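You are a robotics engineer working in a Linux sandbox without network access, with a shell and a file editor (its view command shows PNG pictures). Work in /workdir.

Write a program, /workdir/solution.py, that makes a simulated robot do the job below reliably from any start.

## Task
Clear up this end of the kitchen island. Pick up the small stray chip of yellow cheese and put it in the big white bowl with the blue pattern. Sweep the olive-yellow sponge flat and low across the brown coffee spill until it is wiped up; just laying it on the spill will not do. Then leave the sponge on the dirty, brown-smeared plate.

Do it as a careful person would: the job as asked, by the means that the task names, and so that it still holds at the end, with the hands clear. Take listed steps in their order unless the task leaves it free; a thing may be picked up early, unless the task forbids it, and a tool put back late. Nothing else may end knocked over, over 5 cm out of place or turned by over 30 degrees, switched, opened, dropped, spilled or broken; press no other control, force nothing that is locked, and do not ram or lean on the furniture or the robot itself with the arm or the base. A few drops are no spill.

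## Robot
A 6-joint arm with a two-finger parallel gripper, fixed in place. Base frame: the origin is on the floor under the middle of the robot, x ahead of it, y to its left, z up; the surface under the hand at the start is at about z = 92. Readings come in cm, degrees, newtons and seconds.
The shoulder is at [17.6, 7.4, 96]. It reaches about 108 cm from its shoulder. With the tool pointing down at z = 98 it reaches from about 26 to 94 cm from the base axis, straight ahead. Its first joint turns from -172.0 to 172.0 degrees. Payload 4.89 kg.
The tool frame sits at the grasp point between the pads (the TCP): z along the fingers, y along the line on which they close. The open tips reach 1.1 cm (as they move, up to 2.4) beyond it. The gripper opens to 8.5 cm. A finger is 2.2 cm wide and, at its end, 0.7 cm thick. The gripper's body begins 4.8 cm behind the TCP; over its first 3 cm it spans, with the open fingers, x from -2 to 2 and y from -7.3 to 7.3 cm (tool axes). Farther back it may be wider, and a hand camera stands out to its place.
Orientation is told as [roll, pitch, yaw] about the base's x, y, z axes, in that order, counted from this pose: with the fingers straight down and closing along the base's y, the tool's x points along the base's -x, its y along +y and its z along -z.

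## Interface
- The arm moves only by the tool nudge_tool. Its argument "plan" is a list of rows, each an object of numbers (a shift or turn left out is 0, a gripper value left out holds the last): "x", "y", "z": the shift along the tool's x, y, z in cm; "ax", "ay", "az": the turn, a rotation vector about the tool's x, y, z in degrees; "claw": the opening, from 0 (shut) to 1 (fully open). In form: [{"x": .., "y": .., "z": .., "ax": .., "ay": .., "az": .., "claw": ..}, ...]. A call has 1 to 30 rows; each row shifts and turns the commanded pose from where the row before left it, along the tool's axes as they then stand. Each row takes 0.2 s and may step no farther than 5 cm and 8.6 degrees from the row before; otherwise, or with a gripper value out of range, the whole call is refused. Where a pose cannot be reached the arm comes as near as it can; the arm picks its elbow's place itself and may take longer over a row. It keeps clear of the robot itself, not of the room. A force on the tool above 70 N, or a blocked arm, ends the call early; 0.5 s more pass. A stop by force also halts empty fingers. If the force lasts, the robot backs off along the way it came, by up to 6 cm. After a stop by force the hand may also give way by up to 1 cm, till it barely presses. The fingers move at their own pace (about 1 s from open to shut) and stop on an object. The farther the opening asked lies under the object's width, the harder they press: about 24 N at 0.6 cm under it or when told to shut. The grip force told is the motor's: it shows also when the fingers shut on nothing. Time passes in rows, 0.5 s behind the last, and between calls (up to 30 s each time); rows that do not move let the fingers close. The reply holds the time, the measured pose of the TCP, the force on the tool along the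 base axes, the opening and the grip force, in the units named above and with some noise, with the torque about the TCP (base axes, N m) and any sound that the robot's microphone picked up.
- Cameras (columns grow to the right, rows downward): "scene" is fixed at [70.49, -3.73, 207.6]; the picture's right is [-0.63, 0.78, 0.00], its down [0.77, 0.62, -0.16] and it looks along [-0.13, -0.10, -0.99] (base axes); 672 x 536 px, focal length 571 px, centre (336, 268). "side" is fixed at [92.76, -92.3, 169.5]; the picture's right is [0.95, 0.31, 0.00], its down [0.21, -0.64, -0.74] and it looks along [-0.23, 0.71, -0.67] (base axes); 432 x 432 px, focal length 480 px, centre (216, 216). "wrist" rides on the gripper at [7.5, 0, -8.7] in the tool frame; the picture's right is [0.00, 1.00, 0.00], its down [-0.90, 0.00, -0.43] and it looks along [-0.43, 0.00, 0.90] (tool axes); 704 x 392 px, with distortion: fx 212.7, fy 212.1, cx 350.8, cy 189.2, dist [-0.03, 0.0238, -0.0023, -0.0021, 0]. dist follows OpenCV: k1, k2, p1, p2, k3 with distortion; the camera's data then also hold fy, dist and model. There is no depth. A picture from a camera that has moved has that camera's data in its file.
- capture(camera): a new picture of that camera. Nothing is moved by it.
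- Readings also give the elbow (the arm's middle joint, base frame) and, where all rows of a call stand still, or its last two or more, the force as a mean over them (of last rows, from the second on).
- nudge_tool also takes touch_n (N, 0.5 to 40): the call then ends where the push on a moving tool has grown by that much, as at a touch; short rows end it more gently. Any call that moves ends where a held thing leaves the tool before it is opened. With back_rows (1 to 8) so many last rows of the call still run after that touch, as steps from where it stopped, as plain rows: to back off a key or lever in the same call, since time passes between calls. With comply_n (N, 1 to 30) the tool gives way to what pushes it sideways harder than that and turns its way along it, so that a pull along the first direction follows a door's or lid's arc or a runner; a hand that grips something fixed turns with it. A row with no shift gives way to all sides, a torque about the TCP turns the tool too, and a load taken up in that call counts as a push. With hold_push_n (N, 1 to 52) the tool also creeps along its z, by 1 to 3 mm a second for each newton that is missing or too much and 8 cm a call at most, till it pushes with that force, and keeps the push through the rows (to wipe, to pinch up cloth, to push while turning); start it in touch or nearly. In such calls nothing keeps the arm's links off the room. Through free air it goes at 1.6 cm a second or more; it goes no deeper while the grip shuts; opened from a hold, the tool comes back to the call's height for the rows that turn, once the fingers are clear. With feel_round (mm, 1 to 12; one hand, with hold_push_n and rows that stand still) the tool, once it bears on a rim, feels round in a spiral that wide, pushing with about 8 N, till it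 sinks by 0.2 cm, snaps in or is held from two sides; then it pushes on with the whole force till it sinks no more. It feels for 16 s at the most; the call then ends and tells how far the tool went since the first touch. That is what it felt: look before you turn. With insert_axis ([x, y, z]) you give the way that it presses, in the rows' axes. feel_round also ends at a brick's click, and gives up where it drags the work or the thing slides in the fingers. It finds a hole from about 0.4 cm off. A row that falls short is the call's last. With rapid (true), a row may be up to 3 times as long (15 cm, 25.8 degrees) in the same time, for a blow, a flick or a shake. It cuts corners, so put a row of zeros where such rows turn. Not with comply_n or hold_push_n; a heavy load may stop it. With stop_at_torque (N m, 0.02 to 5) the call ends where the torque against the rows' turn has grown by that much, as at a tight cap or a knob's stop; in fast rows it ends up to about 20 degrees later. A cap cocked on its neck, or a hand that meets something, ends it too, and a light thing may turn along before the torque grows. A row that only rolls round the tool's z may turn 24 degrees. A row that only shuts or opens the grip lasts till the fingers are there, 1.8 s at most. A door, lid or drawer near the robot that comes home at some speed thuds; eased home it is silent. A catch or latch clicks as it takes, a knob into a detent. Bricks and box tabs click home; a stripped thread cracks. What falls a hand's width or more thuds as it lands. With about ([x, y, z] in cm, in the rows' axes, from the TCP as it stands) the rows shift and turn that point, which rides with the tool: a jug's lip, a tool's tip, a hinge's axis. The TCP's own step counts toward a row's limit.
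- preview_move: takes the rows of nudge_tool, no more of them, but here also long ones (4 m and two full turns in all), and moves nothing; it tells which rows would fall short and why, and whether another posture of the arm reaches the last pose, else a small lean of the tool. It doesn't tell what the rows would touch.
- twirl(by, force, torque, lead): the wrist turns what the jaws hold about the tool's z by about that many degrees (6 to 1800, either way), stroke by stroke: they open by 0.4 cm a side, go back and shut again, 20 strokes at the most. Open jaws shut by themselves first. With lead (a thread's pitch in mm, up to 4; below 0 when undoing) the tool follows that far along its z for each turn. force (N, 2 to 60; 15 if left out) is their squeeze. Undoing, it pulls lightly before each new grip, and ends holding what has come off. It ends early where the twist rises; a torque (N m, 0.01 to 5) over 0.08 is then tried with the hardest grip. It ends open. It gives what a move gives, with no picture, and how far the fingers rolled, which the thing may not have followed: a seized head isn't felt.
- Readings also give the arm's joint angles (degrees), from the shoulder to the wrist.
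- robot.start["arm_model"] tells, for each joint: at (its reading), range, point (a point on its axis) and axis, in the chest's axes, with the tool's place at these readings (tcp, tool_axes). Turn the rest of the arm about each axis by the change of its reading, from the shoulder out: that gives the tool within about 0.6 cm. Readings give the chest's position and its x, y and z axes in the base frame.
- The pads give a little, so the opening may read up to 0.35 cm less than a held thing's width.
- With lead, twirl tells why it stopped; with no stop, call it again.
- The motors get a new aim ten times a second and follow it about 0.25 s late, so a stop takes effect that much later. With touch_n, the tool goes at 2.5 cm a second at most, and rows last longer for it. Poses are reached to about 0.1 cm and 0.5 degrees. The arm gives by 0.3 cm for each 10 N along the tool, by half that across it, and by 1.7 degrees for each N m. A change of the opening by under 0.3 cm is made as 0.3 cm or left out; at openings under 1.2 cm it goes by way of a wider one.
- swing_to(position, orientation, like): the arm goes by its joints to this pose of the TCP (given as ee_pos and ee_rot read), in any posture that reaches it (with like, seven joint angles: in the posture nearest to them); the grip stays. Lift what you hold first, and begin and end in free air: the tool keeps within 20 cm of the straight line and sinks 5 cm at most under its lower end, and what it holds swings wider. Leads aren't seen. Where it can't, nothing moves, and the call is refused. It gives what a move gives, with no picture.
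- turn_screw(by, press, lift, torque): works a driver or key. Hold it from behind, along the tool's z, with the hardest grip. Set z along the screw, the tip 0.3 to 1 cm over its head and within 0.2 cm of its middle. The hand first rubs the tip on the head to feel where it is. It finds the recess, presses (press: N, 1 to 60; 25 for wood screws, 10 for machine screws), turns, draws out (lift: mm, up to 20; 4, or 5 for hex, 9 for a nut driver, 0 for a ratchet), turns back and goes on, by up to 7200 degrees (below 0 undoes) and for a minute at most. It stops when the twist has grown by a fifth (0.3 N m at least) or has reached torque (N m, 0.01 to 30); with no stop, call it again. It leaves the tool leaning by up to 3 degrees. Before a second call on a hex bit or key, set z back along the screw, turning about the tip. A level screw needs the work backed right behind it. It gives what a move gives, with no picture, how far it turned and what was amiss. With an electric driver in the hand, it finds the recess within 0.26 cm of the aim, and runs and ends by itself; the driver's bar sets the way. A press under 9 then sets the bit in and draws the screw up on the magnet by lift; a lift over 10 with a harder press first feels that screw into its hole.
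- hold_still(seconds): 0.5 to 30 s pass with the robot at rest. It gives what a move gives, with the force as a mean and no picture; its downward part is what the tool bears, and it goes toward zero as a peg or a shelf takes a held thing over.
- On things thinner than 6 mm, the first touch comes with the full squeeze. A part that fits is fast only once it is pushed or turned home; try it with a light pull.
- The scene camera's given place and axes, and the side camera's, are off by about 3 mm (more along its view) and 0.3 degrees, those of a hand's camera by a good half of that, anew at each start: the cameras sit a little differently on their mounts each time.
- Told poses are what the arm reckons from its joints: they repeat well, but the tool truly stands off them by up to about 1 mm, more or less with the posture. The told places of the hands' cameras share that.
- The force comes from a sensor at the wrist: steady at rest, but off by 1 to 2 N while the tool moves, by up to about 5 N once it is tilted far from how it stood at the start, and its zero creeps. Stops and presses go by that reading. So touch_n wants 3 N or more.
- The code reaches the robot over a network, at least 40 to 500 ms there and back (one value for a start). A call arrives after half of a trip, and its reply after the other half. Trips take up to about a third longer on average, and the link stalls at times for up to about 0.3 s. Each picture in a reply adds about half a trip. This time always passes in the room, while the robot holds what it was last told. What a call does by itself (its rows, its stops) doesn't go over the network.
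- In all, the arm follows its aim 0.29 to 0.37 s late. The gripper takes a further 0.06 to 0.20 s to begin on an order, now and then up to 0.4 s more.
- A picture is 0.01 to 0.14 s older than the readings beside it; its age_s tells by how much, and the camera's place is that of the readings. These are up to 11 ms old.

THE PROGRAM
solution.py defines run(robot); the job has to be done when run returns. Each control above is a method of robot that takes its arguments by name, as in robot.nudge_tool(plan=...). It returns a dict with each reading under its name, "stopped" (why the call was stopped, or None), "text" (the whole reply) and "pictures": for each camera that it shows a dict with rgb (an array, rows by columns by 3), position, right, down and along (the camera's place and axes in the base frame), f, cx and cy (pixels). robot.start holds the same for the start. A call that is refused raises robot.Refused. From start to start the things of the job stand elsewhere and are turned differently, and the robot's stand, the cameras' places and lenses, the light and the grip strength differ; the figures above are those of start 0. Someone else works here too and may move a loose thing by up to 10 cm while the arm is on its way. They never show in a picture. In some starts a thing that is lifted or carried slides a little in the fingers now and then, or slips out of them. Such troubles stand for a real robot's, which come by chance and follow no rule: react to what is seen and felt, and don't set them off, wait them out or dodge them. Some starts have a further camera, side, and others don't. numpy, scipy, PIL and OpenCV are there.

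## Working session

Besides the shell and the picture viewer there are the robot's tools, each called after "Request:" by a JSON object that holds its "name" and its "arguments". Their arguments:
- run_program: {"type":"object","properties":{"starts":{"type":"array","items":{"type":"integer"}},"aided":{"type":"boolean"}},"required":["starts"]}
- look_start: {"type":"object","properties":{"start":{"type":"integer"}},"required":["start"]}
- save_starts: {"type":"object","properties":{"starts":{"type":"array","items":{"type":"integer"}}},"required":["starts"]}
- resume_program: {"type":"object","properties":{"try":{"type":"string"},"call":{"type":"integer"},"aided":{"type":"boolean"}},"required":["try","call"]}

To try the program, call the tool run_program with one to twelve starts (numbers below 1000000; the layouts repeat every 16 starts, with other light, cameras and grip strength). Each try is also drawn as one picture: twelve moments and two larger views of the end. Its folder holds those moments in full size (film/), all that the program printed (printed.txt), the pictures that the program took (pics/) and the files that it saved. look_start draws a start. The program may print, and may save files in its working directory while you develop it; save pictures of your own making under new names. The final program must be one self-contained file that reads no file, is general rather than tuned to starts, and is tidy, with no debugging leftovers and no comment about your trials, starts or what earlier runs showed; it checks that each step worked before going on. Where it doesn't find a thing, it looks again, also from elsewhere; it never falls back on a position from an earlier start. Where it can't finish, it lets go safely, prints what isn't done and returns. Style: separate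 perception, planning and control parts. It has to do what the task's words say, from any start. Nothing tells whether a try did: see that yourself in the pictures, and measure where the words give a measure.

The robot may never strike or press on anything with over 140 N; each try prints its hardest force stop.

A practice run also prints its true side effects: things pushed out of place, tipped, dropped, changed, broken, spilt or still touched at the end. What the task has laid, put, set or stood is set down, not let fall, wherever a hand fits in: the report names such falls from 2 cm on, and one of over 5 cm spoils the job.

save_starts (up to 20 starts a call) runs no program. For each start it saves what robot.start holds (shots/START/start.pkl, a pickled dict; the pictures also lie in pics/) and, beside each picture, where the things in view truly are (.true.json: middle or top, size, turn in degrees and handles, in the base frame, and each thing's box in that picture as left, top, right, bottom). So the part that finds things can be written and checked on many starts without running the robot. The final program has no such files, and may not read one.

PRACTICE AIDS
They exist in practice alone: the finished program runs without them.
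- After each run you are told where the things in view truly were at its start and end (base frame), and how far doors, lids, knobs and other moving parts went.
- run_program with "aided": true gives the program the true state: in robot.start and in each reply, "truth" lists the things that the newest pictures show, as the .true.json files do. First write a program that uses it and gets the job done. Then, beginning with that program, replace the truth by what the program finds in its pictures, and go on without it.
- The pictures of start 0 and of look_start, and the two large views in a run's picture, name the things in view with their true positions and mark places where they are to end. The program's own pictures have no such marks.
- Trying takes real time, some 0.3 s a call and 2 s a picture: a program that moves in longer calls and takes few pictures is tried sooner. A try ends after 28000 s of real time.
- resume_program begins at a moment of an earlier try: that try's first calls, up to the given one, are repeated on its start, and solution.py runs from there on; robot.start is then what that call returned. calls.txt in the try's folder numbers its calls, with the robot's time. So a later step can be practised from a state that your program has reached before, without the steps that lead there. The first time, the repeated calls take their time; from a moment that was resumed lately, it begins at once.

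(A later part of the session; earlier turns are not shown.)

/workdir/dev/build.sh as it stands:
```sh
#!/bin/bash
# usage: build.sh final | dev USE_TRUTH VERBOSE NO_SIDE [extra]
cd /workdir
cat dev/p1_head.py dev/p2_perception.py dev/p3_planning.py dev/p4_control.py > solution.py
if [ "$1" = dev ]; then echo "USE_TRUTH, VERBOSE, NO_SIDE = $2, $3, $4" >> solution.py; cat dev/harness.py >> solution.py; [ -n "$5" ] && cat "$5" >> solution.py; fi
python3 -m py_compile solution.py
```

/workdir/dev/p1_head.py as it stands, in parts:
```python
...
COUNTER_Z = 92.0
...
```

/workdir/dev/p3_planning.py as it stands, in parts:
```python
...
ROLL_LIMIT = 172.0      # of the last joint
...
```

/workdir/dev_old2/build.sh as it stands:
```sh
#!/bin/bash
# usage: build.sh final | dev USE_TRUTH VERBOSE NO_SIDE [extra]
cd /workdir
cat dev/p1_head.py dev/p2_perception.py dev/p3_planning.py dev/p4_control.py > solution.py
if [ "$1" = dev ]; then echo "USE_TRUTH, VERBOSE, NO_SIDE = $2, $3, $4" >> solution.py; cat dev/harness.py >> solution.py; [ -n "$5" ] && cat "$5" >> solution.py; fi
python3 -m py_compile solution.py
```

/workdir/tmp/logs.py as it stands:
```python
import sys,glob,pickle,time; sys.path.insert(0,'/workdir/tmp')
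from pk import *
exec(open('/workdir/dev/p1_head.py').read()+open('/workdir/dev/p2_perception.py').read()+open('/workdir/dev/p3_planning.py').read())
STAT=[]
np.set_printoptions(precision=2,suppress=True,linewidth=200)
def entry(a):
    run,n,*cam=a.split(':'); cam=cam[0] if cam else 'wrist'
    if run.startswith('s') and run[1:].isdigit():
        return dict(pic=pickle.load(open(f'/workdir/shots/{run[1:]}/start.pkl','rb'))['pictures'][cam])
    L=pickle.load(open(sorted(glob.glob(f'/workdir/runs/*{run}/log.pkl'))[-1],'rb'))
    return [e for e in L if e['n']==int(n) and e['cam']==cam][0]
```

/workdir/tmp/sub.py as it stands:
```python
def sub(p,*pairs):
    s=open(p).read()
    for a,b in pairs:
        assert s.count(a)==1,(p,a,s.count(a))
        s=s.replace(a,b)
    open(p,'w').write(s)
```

```bash
cd /workdir && cat dev/p3_planning.py
```

```text
# ------------------------------------------------------------------------------------------
# Planning
# ------------------------------------------------------------------------------------------

FULL_GAP = 8.5
CAMERA = np.array([7.5, 0.0, -8.7])     # in the tool's axes
ELBOW_BEND = 14.0       # the least that is left at the end of the reach
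ROLL_LIMIT = 172.0      # of the last joint
HOVER = 5.0             # the straight part of the way down to an upright grasp


@dataclass(frozen=True)
class Pose:
    position: np.ndarray
    axes: np.ndarray    # the tool's x, y and z as columns

    def shifted(self, offset):
        return Pose(self.position + offset, self.axes)

    def backed(self, distance):
        return self.shifted(-distance * self.axes[:, 2])

    def at(self, z):
        return Pose(at_height(self.position, z), self.axes)

    def to_base(self, points):
        return self.position + points @ self.axes.T

    def to_tool(self, points):
        return (points - self.position) @ self.axes


def hand_axes(camera_side, lean=0.0):
    """Fingers down, the camera at this bearing; a lean swings the tips toward that bearing."""
    ahead = at_height(heading(camera_side), 0.0)
    cos, sin = np.cos(np.radians(lean)), np.sin(np.radians(lean))
    x, z = cos * ahead + sin * UP, sin * ahead - cos * UP
    return np.column_stack([x, np.cross(z, x), z])


class Kinematics:
    """The arm's geometry, with the elbow up.

    A posture is (swing, out, up, pitch, yaw, roll): the first joint, where the forearm ends in
    the arm's plane, and the three turns of the wrist. Whatever lies between two postures that
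    the arm reaches, it reaches too.
    """

    def __init__(self, start):
        model = start["arm_model"]
        points, axes = np.array(model["point"]), np.array(model["axis"])
        self.pivot = np.array(start["chest position"]) + points[0]
        upper, fore = (length(np.cross(points[b] - points[a], axes[1]))
                       for a, b in ((1, 3), (3, 4)))
        self.wrist = abs((points[6] - points[4]) @ axes[5])
        self.offset = (points[5] - points[0]) @ axes[1]
        self.hand = (model["tcp"] - points[5]) @ axes[6]
        self.span = np.sqrt(upper ** 2 + fore ** 2
                            + 2 * upper * fore * np.cos(np.radians(ELBOW_BEND)))
        self.easy_span = self.span - 2.0

    def bearing_of(self, xy):
        return bearing(xy[:2] - self.pivot[:2])

    def posture(self, pose):
        x, _, z = pose.axes.T
        centre = pose.position - self.hand * z - self.pivot
        swing = bearing(centre) - np.degrees(np.arcsin(min(1, self.offset / length(centre[:2]))))
        ahead, left = at_height(heading(swing), 0.0), at_height(heading(swing + 90), 0.0)
        link = np.cross(left, z) / length(np.cross(left, z))
        end = centre + self.wrist * link
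        return np.array([swing, end @ ahead, end[2], bearing([-link @ ahead, -link[2]]),
                         np.degrees(np.arccos(left @ z)),
                         bearing([link @ x, np.cross(link, x) @ z])])

    def pose(self, posture):
        swing, out, up, pitch, yaw, roll = posture
        ahead, left = at_height(heading(swing), 0.0), at_height(heading(swing + 90), 0.0)
        link = -heading(pitch) @ [ahead, UP]
        z = heading(yaw) @ [left, np.cross(link, left)]
        x = heading(roll) @ [link, np.cross(z, link)]
        centre = self.pivot + out * ahead + up * UP + self.offset * left - self.wrist * link
        return Pose(centre + self.hand * z, np.column_stack([x, np.cross(z, x), z]))

    def reaches(self, pose):
        _, out, up, _, _, roll = self.posture(pose)
        return np.hypot(out, up) <= self.span and out > 12 and abs(roll) <= ROLL_LIMIT

    def strain(self, pose):
        """How far the arm is stretched beyond an easy reach."""
        return max(length(self.posture(pose)[1:3]) - self.easy_span, 0.0)

    def drawn_in(self, pose):
        """The pose, brought toward the robot until it is in easy reach."""
        posture = self.posture(pose)
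        posture[1] = min(posture[1], np.sqrt(self.easy_span ** 2 - posture[2] ** 2))
        return self.pose(posture)


def tip_length(gap):
    """How far the fingertips reach beyond the TCP at this opening."""
    return float(np.interp(gap, (2.4, 4.0, 5.1, 6.5, 7.5, 8.5), (2.43, 2.28, 2.1, 1.8, 1.5, 1.1)))


def chain(*corners):
    """Closely spaced points on the lines from corner to corner."""
    corners = np.array(corners, float)
    return np.concatenate([np.linspace(a, b, int(length(b - a) / 0.25) + 2)
                           for a, b in zip(corners, corners[1:])])


@lru_cache
def hand_outline(gap):
    """Points on the outer edges of the hand, in the tool's axes."""
    tip, pad = tip_length(gap), gap / 2
    knuckle = 6.55 + 0.12 * (gap - 2.4)
    finger = chain((1.1, pad, tip), (1.1, pad + 0.8, tip), (1.1, pad + 0.8, tip - 3.7),
                   (1.15, pad + 3.1, tip - 4.7), (1.15, knuckle, tip - 9.0), (1.15, 3.5, -9.0))
    body = chain((2.0, 2.0, -7.0), (3.75, 1.0, -9.0), (3.75, 1.0, -20.0))
    plug = chain((-3.0, 1.3, -8.4), (-5.35, 1.3, -8.4), (-5.35, 1.3, -13.5))
    camera = chain((5.5, 2.2, -6.7), (9.5, 2.2, -6.7), (9.5, 0.0, -6.7), (9.5, 0.0, -10.7))
    half = np.concatenate([finger, body, finger * [-1, 1, 1], body * [-1, 1, 1], plug, camera])
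    return np.concatenate([half, half * [1, -1, 1]])


def block_outline(block, floor_z):
    """Points on the lower and upper edges of a block that lies at this height."""
    along, across = (heading(block.yaw + turn) * side / 2
                     for turn, side in zip((0, 90), block.size))
    corners = [block.xy + a * along + b * across
               for a, b in ((1, 1), (1, -1), (-1, -1), (-1, 1), (1, 1))]
    return np.concatenate([chain(*at_height(corners, floor_z + up)) for up in (0, block.size[2])])


class Layout(dict):
    """The newest sighting of each thing, by its name."""

    def dishes(self):
        return [(self[name].xy, dish) for name, dish in DISHES.items() if name in self]

    def floor_z(self, xy):
        """The height of what a block lies on at this place."""
        return max([COUNTER_Z] + [float(dish.surface_z(length(xy - middle)))
                                  for middle, dish in self.dishes()
                                  if length(xy - middle) < dish.bed])

    def lies_within(self, name, dish_name, radius):
        return (name in self and dish_name in self
                and length(self[name].xy - self[dish_name].xy) < radius)

    def clearance(self, points, but):
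        """The least distance of these points from the things on the counter, but for one."""
        gaps = [dish.gap(length(points[:, :2] - middle), points[:, 2])
                for middle, dish in self.dishes()]
        for name in BLOCKS.keys() & self.keys() - {but}:
            block = self[name]
            sides = np.abs((points[:, :2] - block.xy) @ heading([block.yaw, block.yaw + 90]).T)
            gaps.append(np.maximum((sides - np.divide(block.size[:2], 2)).max(axis=1),
                                   points[:, 2] - self.floor_z(block.xy) - block.size[2]))
        return min((gap.min() for gap in gaps), default=np.inf)

    def in_sight(self, name, pose):
        """Whether the hand's camera sees a block past the other things, from this pose."""
        block = self[name]
        top = at_height(block.xy, self.floor_z(block.xy) + block.size[2])
        return self.clearance(chain(pose.to_base(CAMERA), top), but=name) > 1.5


def plan_view(kinematics, xy, z, beside=0.0, turn=0.0):
    """The hand's camera straight over a place, or so far beside it, away from the fingers."""
    side = kinematics.bearing_of(xy) + 90 + turn
    position = at_height(xy - heading(side) * (CAMERA[0] + beside), z)
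    return kinematics.drawn_in(Pose(position, hand_axes(side)))


def plan_view_of_block(kinematics, layout, xy, z):
    """The camera over a block; next to the bowl it stands farther out, to see under the rim."""
    middle = layout["bowl"].xy if "bowl" in layout else xy
    if not BOWL.bed < length(xy - middle) < BOWL.radius + 3:
        return plan_view(kinematics, xy, z)
    outward = bearing(xy - middle)
    return plan_view(kinematics, middle + heading(outward) * (BOWL.radius + 11), z,
                     turn=(outward - kinematics.bearing_of(xy) + 90) % 180 - 90)


def plan_lookouts(kinematics, middle):
    """High poses from which the hand's camera sees the counter around this place."""
    ahead = kinematics.bearing_of(middle)
    return [plan_view(kinematics, kinematics.pivot[:2] + distance * heading(ahead + turn),
                      COUNTER_Z + 36)
            for distance, turn in ((55, 0), (55, 25), (65, -15), (55, -40), (45, 10))]


@dataclass(frozen=True)
class Grip:
    """The ways in which a block may be taken, the best of each kind first."""
    shut_gap: float
    open_gaps: tuple
    tip_heights: tuple  # over what the block lies on
    turns: tuple        # of the camera's side from the block's long side
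    skews: tuple = (0,)  # further turns, which the closing fingers take out
    leans: tuple = (0,)


GRIPS = {
    "cheese": Grip(1.2, (5.2, 4.0), (0.35, 0.8), (0, 90, 180, 270), skews=(0, 25, -25),
                   leans=(0, 10, -10, 20, -20, 30, -30, 40, 50)),
    "sponge": Grip(4.1, (7.4, 6.6), (1.0, 1.5, 2.0), (0, 180)),
}


def plan_grasp(kinematics, layout, name, blocked):
    """The poses before a block and at it, and the opening, that take it clear of other things.

    A grasp like one of the blocked ones is chosen only for want of others.
    """
    block, grip = layout[name], GRIPS[name]
    floor_z = layout.floor_z(block.xy)
    middle = at_height(block.xy, floor_z + block.size[2] / 2)
    options = []
    for height, turn, skew, lean in product(grip.tip_heights, grip.turns, grip.skews, grip.leans):
        axes = hand_axes(block.yaw + turn + skew, lean)
        tip_z = floor_z + height + 1.1 * abs(axes[2, 0])
        depth = tip_length(grip.shut_gap) - (middle[2] - tip_z) / -axes[2, 2]
        pose = Pose(middle - depth * axes[:, 2], axes)
        hover = pose.backed(HOVER + abs(lean) / 5)
        if not (kinematics.reaches(pose) and kinematics.reaches(hover)):
            continue
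        repeats = sum(np.allclose(axes, other.axes, atol=0.1)
                      and length(pose.position - other.position) < 0.4 for other in blocked)
        cost = (abs(lean) / 60 + abs(skew) / 30 + 1.2 * (height - grip.tip_heights[0]) + repeats
                + abs(kinematics.posture(pose)[5] - 90) / 1e3)
        for gap in grip.open_gaps:
            room = layout.clearance(pose.to_base(hand_outline(gap)), but=name)
            options.append((cost + 0.3 * (grip.open_gaps[0] - gap)
                            - min(room, 1.5) - 3 * min(room, 0.4), hover, pose, gap))
    return min(options, key=lambda option: option[0], default=(None,) * 4)[1:]


def plan_topple(kinematics, layout):
    """A push along the top of a sponge that stands on edge, to lay it flat on free ground."""
    sponge = layout["sponge"]
    z = layout.floor_z(sponge.xy) + sponge.size[2] - 1.2 + tip_length(0)
    options = []
    for turn, flip in product((90, 270), (0, 180)):
        way, axes = heading(sponge.yaw + turn), hand_axes(sponge.yaw + turn + flip)
        start, end = (Pose(at_height(sponge.xy + way * along, z), axes) for along in (-4.5, 2.5))
        if kinematics.reaches(start) and kinematics.reaches(end):
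            landing = at_height([sponge.xy + way * (sponge.size[2] + 2)], COUNTER_Z)
            options.append((layout.clearance(landing, but="sponge"), start, end))
    return max(options, key=lambda option: option[0], default=(None, None, None))[1:]


def plan_into_bowl(kinematics, middle, load):
    """The poses over the bowl and in it from which the load is set down lowest.

    For a far bowl the hand leans outward, the camera on top, and reaches in over the near rim.
    """
    side = kinematics.bearing_of(middle) + 3.5
    outward = at_height(heading(side), 0.0)
    points = np.concatenate([hand_outline(CHEESE.size[1]), load])
    centre = load.mean(axis=0)

    def resting_z(offsets):
        distance = length(offsets[:, :2])
        return np.max((BOWL.surface_z(distance) - offsets[:, 2])[distance < BOWL.radius])

    options = []
    for lean in range(0, 66, 2):
        axes = hand_axes(side, lean)
        offsets = (points - centre) @ axes.T
        for short in np.arange(0.0, 9.0, 0.25):
            z = max(resting_z(offsets - (short + error) * outward) for error in (-0.3, 0.0, 0.3))
            low = Pose(at_height(middle, z) - short * outward - axes @ centre, axes)
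            high = low.shifted((BOWL.rim_z + 4.5 - z) * (UP - 0.3 * outward))
            if kinematics.reaches(low.shifted(0.5 * UP)) and kinematics.reaches(high):
                options.append((z + 0.03 * short + 0.2 * kinematics.strain(low), high, low))
    return min(options, key=lambda option: option[0], default=(None, None, None))[1:]


def plan_wipe(kinematics, layout, stains, load, start):
    """Strokes across the stains, the sponge's long edge leading, clear of the other things."""
    half_length, half_width = SPONGE.size[0] / 2, SPONGE.size[1] / 2
    points = np.concatenate([hand_outline(GRIPS["sponge"].shut_gap), load])
    z = COUNTER_Z + load[:, 2].max()
    options = []
    for side in range(0, 360, 15):
        axes = hand_axes(side)
        frame = axes[:2, :2]
        spill = stains @ frame - load.mean(axis=0)[:2]
        low, high = spill.min(axis=0), spill.max(axis=0)
        spread = max((high[0] - low[0]) / 2 + 1.8 - half_length, 0.5)
        lanes = (low[0] + high[0]) / 2 + np.linspace(-spread, spread, int(spread / 2.2) + 2)
        steps = np.arange(low[1] - half_width - 0.5, high[1] + half_width + 0.6, 0.5)
        strokes, swept, least_room = [], np.zeros(len(spill), bool), 3.0
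        for lane in lanes:
            poses = [Pose(at_height(frame @ (lane, step), z), axes) for step in steps]
            rooms = np.array([layout.clearance(pose.to_base(points), but="sponge")
                              for pose in poses])
            free = np.flatnonzero(rooms > 0.8)
            run = max(np.split(free, np.flatnonzero(np.diff(free) > 1) + 1), key=len)
            if len(run) > 4 and all(kinematics.reaches(poses[end]) for end in run[[0, -1]]):
                strokes.append((poses[run[0]], poses[run[-1]]))
                least_room = min(least_room, rooms.min())
                swept |= ((np.abs(spill[:, 0] - lane) < half_length - 0.3)
                          & (spill[:, 1] > steps[run[0]] - half_width + 0.3)
                          & (spill[:, 1] < steps[run[-1]] + half_width - 0.3))
        if strokes:
            turn = abs(kinematics.posture(strokes[0][0])[5] - kinematics.posture(start)[5])
            options.append((20 * swept.mean() + least_room - spread / 2 - turn / 90, strokes))
    return max(options, key=lambda option: option[0], default=(None, []))[1]
```

```bash
cd /workdir && cat dev/p4_control.py
```

```text
# ------------------------------------------------------------------------------------------
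# Control
# ------------------------------------------------------------------------------------------

ROW_SHIFT, ROW_TURN, ROWS_PER_CALL = 4.4, 7.8, 30
TOUCH_FORCE = 3.0
WIPE_FORCE = (2.0, 12.0)    # the least and the most with which the sponge is pressed down
LOOK_Z = COUNTER_Z + 15     # the fingers and their load pass over the bowl
TRAVEL_Z = COUNTER_Z + 21   # the fingers pass over mugs
STRAY_RADIUS = 14.0         # how far from its last place a thing is looked for first
SEARCH_RADIUS = 100.0       # and how far from the middle of the scene camera's picture at all
ATTEMPTS = 6


class Setback(Exception):
    """A step didn't go as planned; it may be tried again."""


def difference(start, end):
    """The shift and the rotation vector from one pose to another, in the first one's axes."""
    turn = Rotation.from_matrix(start.axes.T @ end.axes).as_rotvec(degrees=True)
    return start.to_tool(end.position), turn


def spaced(path, pace):
    """Poses along path(0..1), a row apart, starting and ending gently."""
    parts = np.linspace(0, 1, 25)
    samples = [path(part) for part in parts]
    moves = [difference(a, b) for a, b in zip(samples, samples[1:])]
    rows = np.cumsum([0] + [max(length(shift) / pace, length(turn) / ROW_TURN, 1e-6)
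                            for shift, turn in moves])
    count = int(np.ceil(rows[-1])) + 2
    steps = np.minimum(np.minimum(np.arange(count), np.arange(count)[::-1]) + 1, 3)
    return [path(part)
            for part in np.interp(np.cumsum(steps) / steps.sum() * rows[-1], rows, parts)]


def line(start, end, pace):
    shift, turn = difference(start, end)
    return spaced(lambda part: Pose(
        start.to_base(shift * part),
        start.axes @ Rotation.from_rotvec(turn * part, degrees=True).as_matrix()), pace)


class Arm:
    """Moves the tool, and keeps track of the commanded pose from which the rows count."""

    def __init__(self, robot):
        self.robot = robot
        self.kinematics = Kinematics(robot.start)
        self.reading = robot.start
        self.aim = self.measured
        self.way_out = None     # where the last move began, if it was a feeling one

    @property
    def measured(self):
        turn = Rotation.from_euler("xyz", self.reading["ee_rot"], degrees=True).as_matrix()
        return Pose(np.array(self.reading["ee_pos"], float), turn @ hand_axes(180))

    def _send(self, poses, **options):
        """Takes the tool through the poses, one to a row; tells why it stopped, if it did."""
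        self.way_out = self.aim if options else None
        stopped = None
        while poses and not stopped:
            batch, poses = poses[:ROWS_PER_CALL], poses[ROWS_PER_CALL:]
            rows = [dict(zip(("x", "y", "z", "ax", "ay", "az"),
                             np.concatenate(difference(start, end)).tolist()))
                    for start, end in zip([self.aim] + batch, batch)]
            self.reading = self.robot.nudge_tool(plan=rows, **options)
            self.aim, stopped = batch[-1], self.reading["stopped"]
        shift, turn = difference(self.aim, self.measured)
        if length(turn) > 1.2:
            self.aim = Pose(self.aim.position, self.measured.axes)
        if stopped or length(shift) > 0.6:
            self.aim = Pose(self.measured.position, self.aim.axes)
        return stopped

    def _follow(self, poses, **options):
        stopped = self._send(poses, **options)
        if stopped:
            raise Setback(stopped)

    def _arc(self, start, end, pace):
        first, last = self.kinematics.posture(start), self.kinematics.posture(end)
        return spaced(lambda part: self.kinematics.pose(first + (last - first) * part), pace)

    def straight(self, *goals, pace=ROW_SHIFT):
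        """Goes from goal to goal in straight lines, at so many cm a row."""
        self._follow([pose for start, end in zip((self.aim,) + goals, goals)
                      for pose in line(start, end, pace)])

    def travel(self, goal, height=LOOK_Z):
        """Goes up to this height, across and down; among the things it stops at a touch."""
        stations = [self.aim] + [self.kinematics.drawn_in(pose.at(height))
                                 for pose in (self.aim, goal) if pose.position[2] < height - 1]
        among_things = goal.position[2] < LOOK_Z - 2
        if not among_things:
            stations.append(goal)
        self._follow([pose for start, end in zip(stations, stations[1:])
                      for pose in self._arc(start, end, ROW_SHIFT)])
        if among_things:
            self._follow(self._arc(self.aim, goal, pace=0.5), touch_n=TOUCH_FORCE + 1)
        if length(self.measured.position - goal.position) > 2:
            raise Setback("the arm fell short of its goal")

    def rise(self, height=LOOK_Z):
        """Leaves by the way it felt its way in, and goes up."""
        if self.way_out:
            self.straight(self.way_out, pace=2.0)
        if self.aim.position[2] < height - 1:
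            self._follow(self._arc(self.aim, self.kinematics.drawn_in(self.aim.at(height)), 3.0))

    def has_planned_posture(self):
        """Whether the joints stand as the kinematics have them, the wrist not flipped."""
        swing, _, _, _, yaw, roll = self.kinematics.posture(self.measured)
        joints = np.array(self.reading["joint angles"])
        return np.allclose(joints[[0, 5, 6]], (swing, yaw, roll), atol=15)

    def swing_to_planned_posture(self, goals):
        """Goes by the joints to the first of these poses that there is a way to."""
        for goal in goals:
            swing, _, _, _, yaw, roll = self.kinematics.posture(goal)
            turn = Rotation.from_matrix(goal.axes @ hand_axes(180).T)
            try:
                self.reading = self.robot.swing_to(
                    position=goal.position.tolist(),
                    orientation=turn.as_euler("xyz", degrees=True).tolist(),
                    like=[float(angle) for angle in (swing, 0, 0, 80, 80, yaw, roll)])
            except self.robot.Refused:
                continue
            self.aim = self.measured
            if self.has_planned_posture():
                return
        raise Setback("the arm doesn't get into its working posture")

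    def feel_toward(self, goal, force=TOUCH_FORCE):
        """Goes slowly toward the goal until it touches; tells how far short it stayed."""
        self._send(line(self.aim, goal, pace=0.4), touch_n=force)
        return length(self.measured.position - goal.position)

    def rest(self):
        """Stands still for a moment; tells the upward force on the tool."""
        self.reading = self.robot.hold_still(seconds=0.5)
        return self.reading["ft_force"][2]

    def settle(self):
        """Takes out what lies between the commanded and the measured pose, in free air."""
        goal = self.aim
        self.rest()
        shift, turn = difference(goal, self.measured)
        if length(shift) > 0.15 or length(turn) > 0.7:
            self.aim = self.measured
            self.straight(goal)

    @property
    def gap(self):
        return self.reading["finger_gap"]

    def set_gap(self, gap):
        self.reading = self.robot.nudge_tool(plan=[{"claw": min(gap / FULL_GAP, 1.0)}])

    def grips(self):
        return self.gap > 1.5 and self.reading["finger_force"] > 1.5


class Scout:
    """Takes the pictures, and keeps the layout up to date."""

    def __init__(self, robot, arm):
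        self.robot, self.arm = robot, arm
        self.layout = Layout()
        views = {camera: View(picture) for camera, picture in robot.start["pictures"].items()}
        self.fixed_cameras = [camera for camera in views if camera != "wrist"]
        scene = views["scene"]
        self.counter = Zone(scene.on_plane(scene.centre, COUNTER_Z), SEARCH_RADIUS)
        self.lookouts = plan_lookouts(arm.kinematics, self.counter.middle)
        for name in (*DISHES, *BLOCKS, "spill"):
            self.note(name, views.values())

    def view(self, camera="wrist"):
        return View(self.robot.capture(camera=camera)["pictures"][camera])

    def fixed_views(self):
        return [self.view(camera) for camera in self.fixed_cameras]

    def sight(self, name, view):
        """The thing in this view: near its last place, or anywhere if it has none."""
        zone = Zone(self.layout[name].xy, STRAY_RADIUS) if name in self.layout else self.counter
        if name in BLOCKS:
            return find_block(view, zone, BLOCKS[name], self.layout.floor_z)
        return {"bowl": find_bowl, "plate": find_plate, "spill": find_spill}[name](view, zone)

    def note(self, name, views):
        """Enters the thing in the layout if these views show it, and tells whether they do."""
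        found = [seen for seen in (self.sight(name, view) for view in views) if seen]
        if found:
            self.layout[name] = most_trusted(found)
        return bool(found)

    def note_others(self, view, but=None):
        """Brings the loose things up to date, from this view and the fixed cameras."""
        views = [view] + self.fixed_views()
        for name in (*DISHES, *BLOCKS):
            if name != but and name in self.layout:
                self.note(name, views)

    def search(self, name):
        """Looks for a thing with all cameras: near its last place, anywhere, from elsewhere."""
        views = [self.view()] + self.fixed_views()
        if self.note(name, views):
            return
        if self.layout.pop(name, None) and self.note(name, views):
            return
        for pose in self.lookouts:
            self.arm.travel(pose, TRAVEL_Z)
            if self.note(name, [self.view()] + self.fixed_views()):
                return
        raise Setback(f"the {name} is nowhere to be seen")

    def place_of(self, name):
        if name not in self.layout:
            self.search(name)
        return self.layout[name].xy

    def look_closely(self, name, viewpoint, height=LOOK_Z):
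        """Goes to viewpoint(place) until the hand's camera finds the thing at that place."""
        for _ in range(4):
            expected = self.place_of(name)
            self.arm.travel(viewpoint(expected), height)
            view = self.view()
            if not self.note(name, [view]):
                self.search(name)
            elif length(self.layout[name].xy - expected) < 3:
                return view
        self.layout.pop(name)
        raise Setback(f"the {name} doesn't show from close by")

    def look_down_on(self, name):
        """Measures a block from above, with the empty hand, and the things around it."""
        far = length(self.place_of(name) - self.arm.aim.position[:2]) > 25
        view = self.look_closely(
            name, lambda xy: plan_view_of_block(self.arm.kinematics, self.layout, xy, LOOK_Z),
            TRAVEL_Z if far else LOOK_Z)
        self.note_others(view, but=name)
        self.note(name, [view])

    def check_unmoved(self, name, tolerance):
        if name in BLOCKS and not self.layout.in_sight(name, self.arm.aim):
            return
        seen = self.sight(name, self.view())
        if seen is None or length(seen.xy - self.layout[name].xy) > tolerance:
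            raise Setback(f"the {name} no longer shows where it was")


class Job:
    """The steps of the job; each one looks before it acts, and checks what it did."""

    def __init__(self, robot):
        self.setbacks = (Setback, robot.Refused)
        self.arm = Arm(robot)
        self.scout = Scout(robot, self.arm)
        self.kinematics, self.layout = self.arm.kinematics, self.scout.layout
        self.held = None        # the name of the block in the hand
        self.load = None        # its outline in the tool's axes
        self.homes = {}         # the pose in which each block was first grasped
        self.blocked = []       # grasps on the way to which the hand met something
        self.swept = self.wiped = False

    # Handling

    def pick_up(self, name):
        """Takes a block that has just been looked down on."""
        block = self.layout[name]
        hover, grasp, gap = plan_grasp(self.kinematics, self.layout, name, self.blocked)
        if grasp is None:
            raise Setback(f"the {name} is out of reach")
        self.blocked.append(grasp)
        self.arm.set_gap(gap)
        self.arm.travel(hover)
        self.arm.settle()
        self.scout.check_unmoved(name, tolerance=0.8)
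        if self.arm.feel_toward(grasp) > 0.5:
            raise Setback(f"the fingers met something on their way to the {name}")
        self.scout.check_unmoved(name, tolerance=1.2)
        self.arm.set_gap(GRIPS[name].shut_gap)
        if not self.arm.grips():
            self.arm.set_gap(gap)
            raise Setback(f"the fingers missed the {name}")
        self.blocked.pop()
        self.homes.setdefault(name, grasp)
        self.held = name
        self.load = grasp.to_tool(block_outline(block, self.layout.floor_z(block.xy)))
        del self.layout[name]
        self.arm.rise()
        self.check_held()

    def check_held(self):
        if not self.arm.grips():
            raise Setback(f"the {self.held} slipped out of the fingers")

    def release(self):
        """Opens the fingers just clear of the load, which is then expected under them."""
        size = BLOCKS[self.held].size
        xy = self.arm.aim.to_base(self.load.mean(axis=0))[:2]
        self.layout[self.held] = Sighting(xy, np.inf, bearing(self.arm.aim.axes[:, 0]), size)
        self.held = None
        self.arm.set_gap(max(self.arm.gap + 1.0, 1.3 * size[1]))

    def set_down(self, pose, leeway):
        """Lowers the load to the pose until it rests, lets go of it and withdraws."""
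        self.check_held()
        short = self.arm.feel_toward(pose.shifted(-0.4 * UP))
        self.arm.rest()
        self.check_held()
        if short > leeway + 0.4:
            raise Setback(f"the hand met something before the {self.held} was down")
        self.release()
        self.arm.rise()

    def put_back(self):
        """Sets down what the hand still holds, where it first took it from."""
        if self.held:
            self.arm.travel(self.homes[self.held].backed(HOVER))
            self.set_down(self.homes[self.held], leeway=HOVER)

    def get_clear(self):
        """Brings the hand into free air, and takes note if it has lost its load."""
        self.arm.rest()
        if self.held and not self.arm.grips():
            self.release()
        self.arm.rise()
        if not self.arm.has_planned_posture():
            self.arm.swing_to_planned_posture(self.scout.lookouts)

    def take_sponge(self):
        """Has the sponge in the hand afterwards, its broad face down."""
        if self.held == "sponge":
            return
        self.put_back()
        self.scout.look_down_on("sponge")
        if self.layout["sponge"].size != SPONGE.size:
            start, end = plan_topple(self.kinematics, self.layout)
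            if start is None:
                raise Setback("the sponge stands on edge, out of reach")
            self.arm.set_gap(0.0)
            self.arm.travel(start)
            self.arm.feel_toward(end, force=TOUCH_FORCE + 2)
            self.arm.rise()
            self.arm.set_gap(FULL_GAP)
            self.scout.look_down_on("sponge")
        self.pick_up("sponge")

    # The cheese

    def cheese_is_in_bowl(self):
        return self.layout.lies_within("cheese", "bowl", BOWL.bed)

    def way_into_bowl(self, middle):
        high, low = plan_into_bowl(self.kinematics, middle, self.load)
        if high is None:
            raise Setback("the bowl is out of reach")
        return high, low

    def put_cheese_in_bowl(self):
        if self.held != "cheese":
            self.put_back()
            self.scout.place_of("bowl")
            self.scout.look_down_on("cheese")
            if self.cheese_is_in_bowl():
                return
            self.pick_up("cheese")
        self.scout.look_closely("bowl", lambda xy: self.way_into_bowl(xy)[0])
        high, low = self.way_into_bowl(self.layout["bowl"].xy)
        self.arm.straight(high)
        self.arm.settle()
        self.set_down(low, leeway=1.4)
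        self.arm.set_gap(FULL_GAP)
        self.scout.note("bowl", [self.scout.view()])
        self.scout.search("cheese")
        if not self.cheese_is_in_bowl():
            raise Setback("the cheese isn't in the bowl")

    # The spill

    def look_for_stains(self):
        """What is left of the spill, seen past the sponge in the hand."""
        spill_xy = self.scout.place_of("spill")
        for z, beside in ((LOOK_Z + 3, 2.0), (LOOK_Z + 9, 3.0)):
            self.arm.travel(plan_view(self.kinematics, spill_xy, z, beside))
            self.check_held()
            view = self.scout.view()
            self.scout.note_others(view)
            stains, in_sight = find_stains(view, self.layout["spill"], self.layout.dishes())
            if len(stains) or in_sight > 0.9:
                return stains
        raise Setback("the place of the spill is hidden")

    def press_sponge_down(self, pose):
        """Sets the sponge on the counter with a light push; tells the tool's height there."""
        self.arm.travel(pose.shifted(2.0 * UP))
        self.arm.settle()
        weightless = self.arm.rest()
        lowest = COUNTER_Z + tip_length(self.arm.gap) + 0.4
        for z in np.arange(max(pose.position[2], lowest + 0.1), lowest, -0.25):
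            self.arm.feel_toward(pose.at(z), force=WIPE_FORCE[1])
            push = self.arm.rest() - weightless
            self.check_held()
            if push > WIPE_FORCE[0]:
                break
        else:
            raise Setback("the sponge doesn't come to lie on the counter")
        if self.arm.aim.position[2] > pose.position[2] + 1.2:
            raise Setback("the sponge met something over the counter")
        return self.arm.aim.position[2]

    def wipe_spill(self):
        self.scout.place_of("spill")
        self.take_sponge()
        stains = self.look_for_stains()
        if not len(stains) and not self.swept:
            del self.layout["spill"]
            raise Setback("the spill isn't where it seemed to be")
        if len(stains):
            strokes = plan_wipe(self.kinematics, self.layout, stains, self.load, self.arm.aim)
            if not strokes:
                raise Setback("there is no room to wipe")
            z = self.press_sponge_down(strokes[0][0])
            self.swept = True
            there_and_back = [pose.at(z) for start, end in strokes for pose in (start, end, start)]
            self.arm.straight(*there_and_back * 2, pace=1.5)
            if len(self.look_for_stains()):
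                raise Setback("some of the spill is left")
        self.wiped = True

    # The sponge

    def sponge_is_on_plate(self):
        return self.layout.lies_within("sponge", "plate", PLATE.radius - 6)

    def leave_sponge_on_plate(self):
        self.take_sponge()
        self.scout.look_closely("plate", lambda xy: plan_view(self.kinematics, xy, LOOK_Z + 1, -1))
        axes = self.arm.aim.axes
        z = PLATE.surface_z(0) + self.load[:, 2].max()
        low = Pose(at_height(self.layout["plate"].xy - (axes @ self.load.mean(axis=0))[:2], z), axes)
        self.arm.travel(low.shifted(3.0 * UP))
        self.scout.check_unmoved("plate", tolerance=2.0)
        self.set_down(low, leeway=2.0)
        self.scout.look_down_on("sponge")
        if not self.sponge_is_on_plate():
            raise Setback("the sponge isn't on the plate")

    # The whole

    def attempt(self, step):
        """Tries a step until it works; a load may have slid, so it is taken anew now and then."""
        for setbacks in range(ATTEMPTS):
            try:
                self.get_clear()
                if setbacks and setbacks % 2 == 0:
                    self.put_back()
                step()
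                return
            except self.setbacks as setback:
                print(f"Setback: {setback}")

    def stand_back(self):
        """Empties the hand, lifts it away and takes a last look at everything."""
        self.put_back()
        self.arm.rise(TRAVEL_Z + 5)
        self.scout.note_others(self.scout.view())

    def run(self):
        steps = (
            (self.put_cheese_in_bowl, self.cheese_is_in_bowl, "the cheese isn't in the bowl"),
            (self.wipe_spill, lambda: self.wiped, "the spill isn't wiped up"),
            (self.leave_sponge_on_plate, self.sponge_is_on_plate, "the sponge isn't on the plate"),
        )
        for _ in range(2):
            for step, is_done, _ in steps:
                if not is_done():
                    self.attempt(step)
            self.attempt(self.stand_back)
            undone = [lack for _, is_done, lack in steps if not is_done()]
            if not undone:
                print("Done: cheese in the bowl, spill wiped up, sponge on the plate.")
                return
        print(f"Not done: {'; '.join(undone)}.")


def run(robot):
    Job(robot).run()
```

```bash
cd /workdir && cat tmp/fore.py; cat tmp/under.py; cat dev/harness.py | head -80; ls runs | tail -5
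```

```text
import sys,os,re; sys.path.insert(0,'/workdir/tmp')
from logs import *
def pose(p,r): return Pose(np.array(p),Rotation.from_euler('xyz',r,degrees=True).as_matrix()@hand_axes(180))
s=pickle.load(open('/workdir/shots/0/start.pkl','rb')); k=Kinematics(s); print('wrist',k.wrist,'offset',k.offset,'hand',k.hand,k.pivot)
for f in sorted(glob.glob('/workdir/runs/01[05689]_*/trace.txt')):
    best=None
    for l in open(f):
        m=re.match(r"(\d+) (\[.*?\]) \d+ t \S+ (\[.*?\]) (\[.*?\])",l)
        if m:
            P=pose(eval(m[3]),eval(m[4])); q=k.posture(P); lean=np.degrees(np.arccos(-P.axes[2,2]))
            if lean>70 and 'blocked' not in l: continue
            if 'blocked' in l: print('   blocked',f[14:26],q[2]+k.pivot[2]); continue
            if best is None or q[2]<best[0]: best=(q[2],m[1],m[2],lean,P.position)
    if best[0]+k.pivot[2]<112: print(f[14:26],'%.1f'%(best[0]+k.pivot[2]),best[1],best[2],'%.0f'%best[3],best[4])
import sys,os; sys.path.insert(0,'/workdir/tmp')
from logs import *
from data import load
rng=np.random.default_rng(0)
def solid(p,m):
    d=length(p[:,:2]-m); return np.maximum(d-BOWL.radius,p[:,2]-BOWL.surface_z(d)).min()
for d in (9.,10,11,12,13.5,16,22):
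    out=[]
    for i in range(16):
        s,T=load(i); k=Kinematics(s); m=np.array(T['patterned bowl']['centre'][:2])
        a=k.bearing_of(m)+180+rng.uniform(-60,90); l=Layout(bowl=Sighting(m,.1)); l['cheese']=Sighting(m+d*heading(a),.1,rng.uniform(0,180),CHEESE.size)
        t=time.time(); h,g,gap=plan_grasp(k,l,'cheese',[]); t=time.time()-t
        if g is None: out.append('  none'); continue
        H=hand_outline(gap); room=l.clearance(g.to_base(H),'cheese')
        way=min(l.clearance(g.backed(b).to_base(H),'cheese') for b in np.linspace(0,length(h.position-g.position),12))
        out.append('%d/%.1f/%.1f/%.1f'%(np.degrees(np.arcsin(g.axes[2,0])).round(),room,way,solid(h.to_base(H),m))+('s' if abs((bearing(g.axes[:,0])-l['cheese'].yaw+45)%90-45)>5 else '')+('!' if g.to_base(H)[:,2].min()<92.2 else ''))
    print(d,'%.2fs'%t,*out)


# ---- development harness ----
import pickle, sys, time
np.set_printoptions(precision=2, suppress=True, linewidth=200)
TN = {'cheese': 'hard cheese', 'sponge': 'sponge', 'bowl': 'patterned bowl', 'plate': 'supper plate'}
TRACE = []
def trace(*a, loud=False):
    TRACE.append(' '.join(str(x) for x in a))
    if loud or VERBOSE: _print(*a)
_print = print
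def print(*a): trace(*a, loud=True)
class Tap:
    def __init__(s, robot):
        s.r = robot; s.start = robot.start; s.Refused = robot.Refused; s.n = 0; s.log = []; s.last = robot.start; s.T = {}; s.job = None; s.handled = set()
        if NO_SIDE:
            s.start = dict(robot.start); s.start['pictures'] = {k: v for k, v in robot.start['pictures'].items() if k != 'side'}
        s.see(robot.start)
        for c, p in s.start['pictures'].items():
            s.log.append(dict(n=0, cam=c, pic=p, truth=robot.start.get('truth'), known=dict(s.T), pose=(s.last['ee_pos'], s.last['ee_rot']), gap=s.last['finger_gap'], stack=['start', 'start'], held=None))
    def see(s, r):
        for t in r.get('truth') or []:
            o = s.T.get(t['name'])
            if o and length(np.array(o['centre']) - t['centre']) > 0.5: trace('   truth', s.n, t['name'], o['centre'], '->', t['centre'], t.get('tilt', ''), loud=t['name'] not in s.handled)
            s.T[t['name']] = t
    def __getattr__(s, name):
        def call(**kw):
            r = getattr(s.r, name)(**kw); s.n += 1
            if s.job and s.job.held: s.handled.add(TN[s.job.held])
            if name == 'capture':
                s.see(r)
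                s.log.append(dict(n=s.n, cam=kw['camera'], pic=r['pictures'][kw['camera']], truth=r.get('truth'), known=dict(s.T), pose=(s.last['ee_pos'], s.last['ee_rot']), gap=s.last['finger_gap'], stack=[f for f in stack()], held=s.job.held))
            elif 'ee_pos' in r:
                s.last = r
                odd = r['stopped'] and 'changed by as much' not in r['stopped']
                heard = [l for l in r['text'].split('\n') if any(w in l for w in ('sound', 'heard', 'thud'))]
                trace(s.n, stack()[-2:], len(kw.get('plan', [])), 't', r['time_s'], r['ee_pos'], r['ee_rot'], 'F', r['ft_force'], 'gap', r['finger_gap'], r['finger_force'], 'q', r['joint angles'][3], r['joint angles'][6], (r['stopped'] or '')[:90], heard or '', loud=bool(odd or heard))
            return r
        return call
def stack():
    f = sys._getframe(2); out = []
    while f and f.f_code.co_name != 'run':
        if not f.f_code.co_name.startswith(('_', '<')): out.append(f.f_code.co_name)
        f = f.f_back
    return out[::-1]
_sight = Scout.sight
def sight(self, name, view, *a, **k):
    seen = _sight(self, name, view, *a, **k); t = self.robot.T.get(TN.get(name))
    if t:
        xy = np.array(t['centre'][:2]); yaw = t.get('yaw', 0)
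        if name == 'sponge':
            c = np.array(t['corners'])[:, :2]; e = max((c[1] - c[0], c[2] - c[1]), key=length); yaw = bearing(e)
        if seen is None: trace('   sight', name, int(view.focal[0]), 'none')
        else: trace('   sight', name, int(view.focal[0]), 'err', seen.xy - xy, 'dyaw %.1f' % ((seen.yaw - yaw + 45) % 90 - 45) if seen.size else '', seen.size or '', 'doubt %.2f' % seen.doubt, loud=not USE_TRUTH and length(seen.xy - xy) > 3)
        if USE_TRUTH: return Sighting(xy, 0.1, yaw, {'cheese': CHEESE.size, 'sponge': SPONGE.size}.get(name))
    else:
        trace('   sight', name, int(view.focal[0]), seen and (seen.xy, seen.size, round(seen.doubt, 2)))
    return seen
Scout.sight = sight
def run(robot):
    tap = Tap(robot)
    try:
        tap.job = Job(tap); tap.job.run()
    finally:
        pickle.dump(tap.log, open('log.pkl', 'wb')); open('trace.txt', 'w').write('\n'.join(TRACE) + '\n')
        _print('calls', tap.n, 'time', tap.last['time_s'])

_stains = find_stains
def find_stains(*a):
    r = _stains(*a); trace('   stains', len(r[0]) * 0.04, 'in sight', r[1]); return r
019_start218
019_start219
019_start221
019_start222
019_start223
```

View /workdir/start0/pics/000_scene.png

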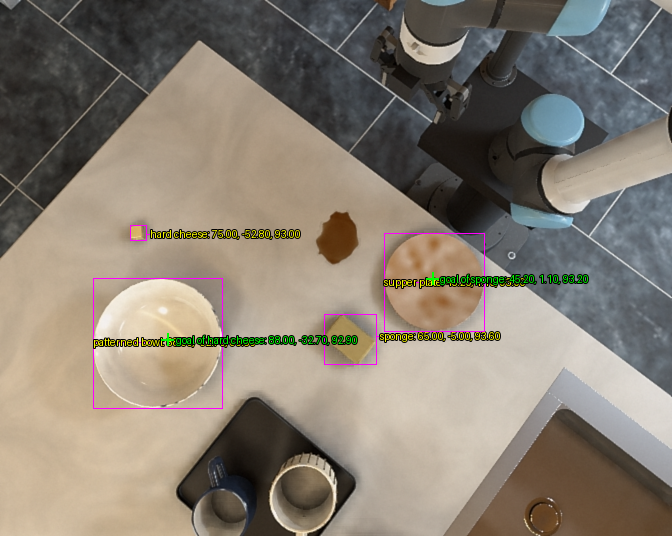

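View /workdir/start0/pics/000_side.png

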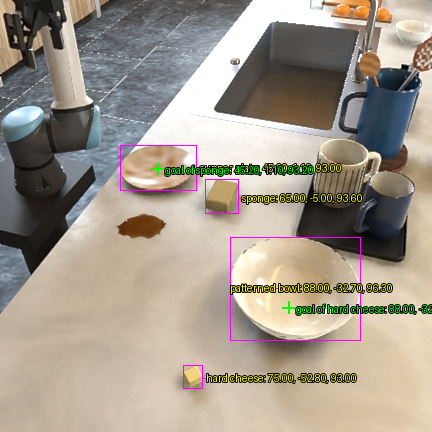

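```bash
cd /workdir && rm -rf dev_old3 && cp -r dev dev_old3 && dev/build.sh final && python3 tmp/under.py > /tmp/before.txt; python3 - <<'E'
import sys; sys.path.insert(0,'tmp')
from sub import sub
sub('dev/p3_planning.py',
("""ROLL_LIMIT = 172.0      # of the last joint
""","""ROLL_LIMIT = 172.0      # of the last joint
WRIST_Z = COUNTER_Z + 13    # the forearm's thick end comes no lower
"""),
("""        return np.hypot(out, up) <= self.span and out > 12 and abs(roll) <= ROLL_LIMIT
""","""        return (np.hypot(out, up) <= self.span and out > 12 and abs(roll) <= ROLL_LIMIT
                and self.pivot[2] + up >= WRIST_Z)
"""),
("- min(room, 1.5) - 3 * min(room, 0.4)","- min(room, 2.0) - 3 * min(room, 0.4)"),
)
E
dev/build.sh final && python3 tmp/under.py > /tmp/after.txt; cat /tmp/before.txt; echo; cat /tmp/after.txt
```

```text
9.0 0.06s 50/0.3/0.3/8.7s 50/-0.2/-0.2/8.3s 40/-0.7/-0.7/3.3s 50/0.3/0.3/8.7s 50/0.1/0.1/8.6 50/0.2/0.2/8.7s 50/0.3/0.3/8.8s 50/-0.1/-0.1/8.4s 50/-0.1/-0.1/8.4s -30/-0.1/-0.1/2.6s 50/0.1/0.1/8.5 50/0.4/0.4/8.8 50/0.4/0.4/8.8s 0/-0.6/-0.7/-1.5s 50/0.2/0.2/8.6 50/0.1/0.1/8.6s
10 0.06s -30/0.5/0.5/2.6 30/1.1/1.1/2.9s 50/1.0/1.0/9.2s 50/-0.8/-0.8/3.2 50/0.8/0.8/9.0s 50/1.0/1.0/9.2s 50/0.9/0.9/9.1 50/0.6/0.6/8.8 -30/0.9/0.9/2.8 50/0.8/0.8/9.0 50/1.0/1.0/9.2s -30/0.7/0.7/2.6s 30/1.0/1.0/2.8s -30/0.9/0.9/2.8s -30/1.0/1.0/2.8s -30/0.8/0.8/2.7
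11 0.05s -30/0.9/0.9/2.9 -30/1.2/1.2/3.2s -20/1.6/0.8/1.3 50/1.2/1.2/9.4 30/1.8/1.8/3.7 20/1.4/0.7/1.2 30/1.8/1.8/3.7 40/-0.5/-0.6/3.1 30/1.4/1.4/3.3 30/1.8/1.8/3.7s -30/0.8/0.8/2.8 30/1.4/1.4/3.4s 40/2.1/2.1/7.0s 50/0.6/0.6/8.6s 40/2.0/2.0/6.9s 50/0.5/0.5/8.0s
12 0.05s 50/1.5/1.5/9.4 50/1.0/1.0/7.6s 20/1.6/1.5/2.1 40/1.8/1.8/6.7s -30/2.1/2.1/4.1s 20/1.6/1.5/2.0 50/1.5/1.5/9.4 20/1.6/1.6/2.2 30/1.8/1.8/3.7 30/1.8/1.8/3.7 50/1.2/1.2/8.8 40/1.4/1.4/6.1 -30/1.8/1.8/3.7 30/1.9/1.9/3.8s -10/1.4/0.4/0.3 20/1.6/1.4/2.0
13.5 0.06s -20/1.7/1.6/2.5 20/2.3/2.3/3.4 40/1.5/1.5/5.9s 20/1.7/1.6/2.5 20/2.1/2.1/2.8 50/1.7/1.7/8.3s 20/1.9/1.8/2.6 40/2.3/2.3/6.7s -30/1.5/1.5/4.0 -10/1.4/1.1/1.1s -10/1.5/1.5/1.6 -30/2.5/2.5/4.7s 50/1.7/1.7/8.3 -10/1.5/1.5/1.5 50/3.2/3.2/11.2 30/2.0/2.0/4.3
16 0.07s 0/1.4/1.4/2.5 10/1.8/1.8/3.9 30/3.0/3.0/7.5 -10/2.6/2.6/3.4 30/2.3/2.3/5.4 10/1.7/1.7/2.5 0/1.4/1.4/2.3 40/3.0/3.0/7.4s 10/1.8/1.8/3.2 10/1.8/1.8/2.6s 0/1.6/1.6/3.0 -20/3.7/3.7/6.2 20/2.5/2.5/4.1 0/1.5/1.5/2.6 10/1.8/1.8/3.4 -10/2.1/2.1/2.7
22 0.07s 0/3.2/3.2/3.8 50/7.6/7.6/13.3s 20/3.6/3.6/5.5 50/7.6/7.6/13.2s 0/3.3/3.3/3.9 10/2.4/2.4/8.7 0/3.2/3.2/3.8 50/7.5/7.5/13.2s 0/3.0/3.0/3.7 0/4.5/4.5/4.7 0/3.5/3.5/4.0 -10/5.7/5.7/6.8 -30/3.1/3.1/5.6 0/3.1/3.1/3.7 -20/2.0/1.9/4.2 0/4.6/4.6/7.1

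9.0 0.06s 50/0.3/0.3/8.7s 40/-0.7/-0.7/2.7s 40/-0.7/-0.7/3.3s 50/0.3/0.3/8.7s 50/0.2/0.2/8.6s 50/0.2/0.2/8.7s 50/0.3/0.3/8.8s 40/-0.6/-0.6/4.3s 50/-0.1/-0.1/8.4s -30/-0.1/-0.1/2.6s 50/0.2/0.2/8.7s 50/0.4/0.4/8.8 50/-0.1/-0.1/8.4 0/-0.6/-0.7/-1.5s 50/0.2/0.2/8.6 50/0.1/0.1/8.6s
10 0.06s -30/0.5/0.5/2.6 30/1.1/1.1/2.9s 30/0.7/0.7/2.6s 40/-1.1/-1.1/1.9 30/0.5/0.5/2.6s 30/0.7/0.7/2.6s 30/0.6/0.6/2.6 40/0.4/0.4/5.3 -30/0.9/0.9/2.8 50/0.8/0.8/9.0 50/1.0/1.0/9.2s -30/0.7/0.7/2.6s 30/1.0/1.0/2.8s -30/0.9/0.9/2.8s -30/1.0/1.0/2.8s -30/0.8/0.8/2.7
11 0.04s -30/1.9/1.9/3.8s -30/1.2/1.2/3.2s -30/2.0/2.0/3.9 30/1.9/1.9/3.8s 30/1.8/1.8/3.7 30/1.9/1.9/3.8 30/1.8/1.8/3.7 40/-0.5/-0.6/3.1 50/1.7/1.7/9.9 30/1.8/1.8/3.7s 30/1.9/1.9/3.8s 30/1.4/1.4/3.4s 40/2.1/2.1/7.0s 50/0.6/0.6/8.6s 40/2.0/2.0/6.9s 50/0.5/0.5/8.0s
12 0.05s -30/2.5/2.5/4.5s 40/0.0/0.0/4.4s 30/2.7/2.7/4.7 50/2.1/2.1/10.2s -30/2.1/2.1/4.1s 30/2.6/2.6/4.6 -30/2.5/2.5/4.5s 30/2.7/2.7/4.8 30/1.8/1.8/3.7 30/1.8/1.8/3.7 30/2.2/2.2/4.2s 40/1.4/1.4/6.1 -30/1.8/1.8/3.7 30/1.9/1.9/3.8s -30/2.7/2.7/4.8 30/2.6/2.6/4.6
13.5 0.05s -30/3.0/3.0/5.1 20/2.3/2.3/3.4 50/3.9/3.9/12.6s 30/2.9/2.9/5.1 20/2.1/2.1/2.8 40/0.7/0.7/5.1s 20/1.9/1.8/2.6 40/2.3/2.3/6.7s 50/2.2/2.2/8.9 -20/2.2/2.2/3.1s -20/2.4/2.4/3.5 -30/2.5/2.5/4.7s -30/2.3/2.3/4.6s -20/2.4/2.4/3.4 50/3.2/3.2/11.2 30/2.0/2.0/4.3
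16 0.07s -10/2.7/2.7/3.8 -10/2.7/2.7/3.9 30/3.0/3.0/7.5 -10/2.6/2.6/3.4 30/2.3/2.3/5.4 20/2.5/2.5/4.4 -10/2.6/2.6/3.6 40/3.0/3.0/7.4s -10/2.6/2.6/3.2 20/2.5/2.5/4.5s 20/2.5/2.5/6.2 -20/3.7/3.7/6.2 20/2.5/2.5/4.1 -10/2.7/2.7/3.8 -10/2.6/2.6/3.4 -10/2.1/2.1/2.7
22 0.07s 0/3.2/3.2/3.8   none 20/3.6/3.6/5.5   none 0/3.3/3.3/3.9 10/2.4/2.4/8.7 0/3.2/3.2/3.8   none 0/3.0/3.0/3.7 0/4.5/4.5/4.7 0/3.5/3.5/4.0 -10/5.7/5.7/6.8 -30/3.1/3.1/5.6 0/3.1/3.1/3.7 -20/2.0/1.9/4.2 0/4.6/4.6/7.1
```

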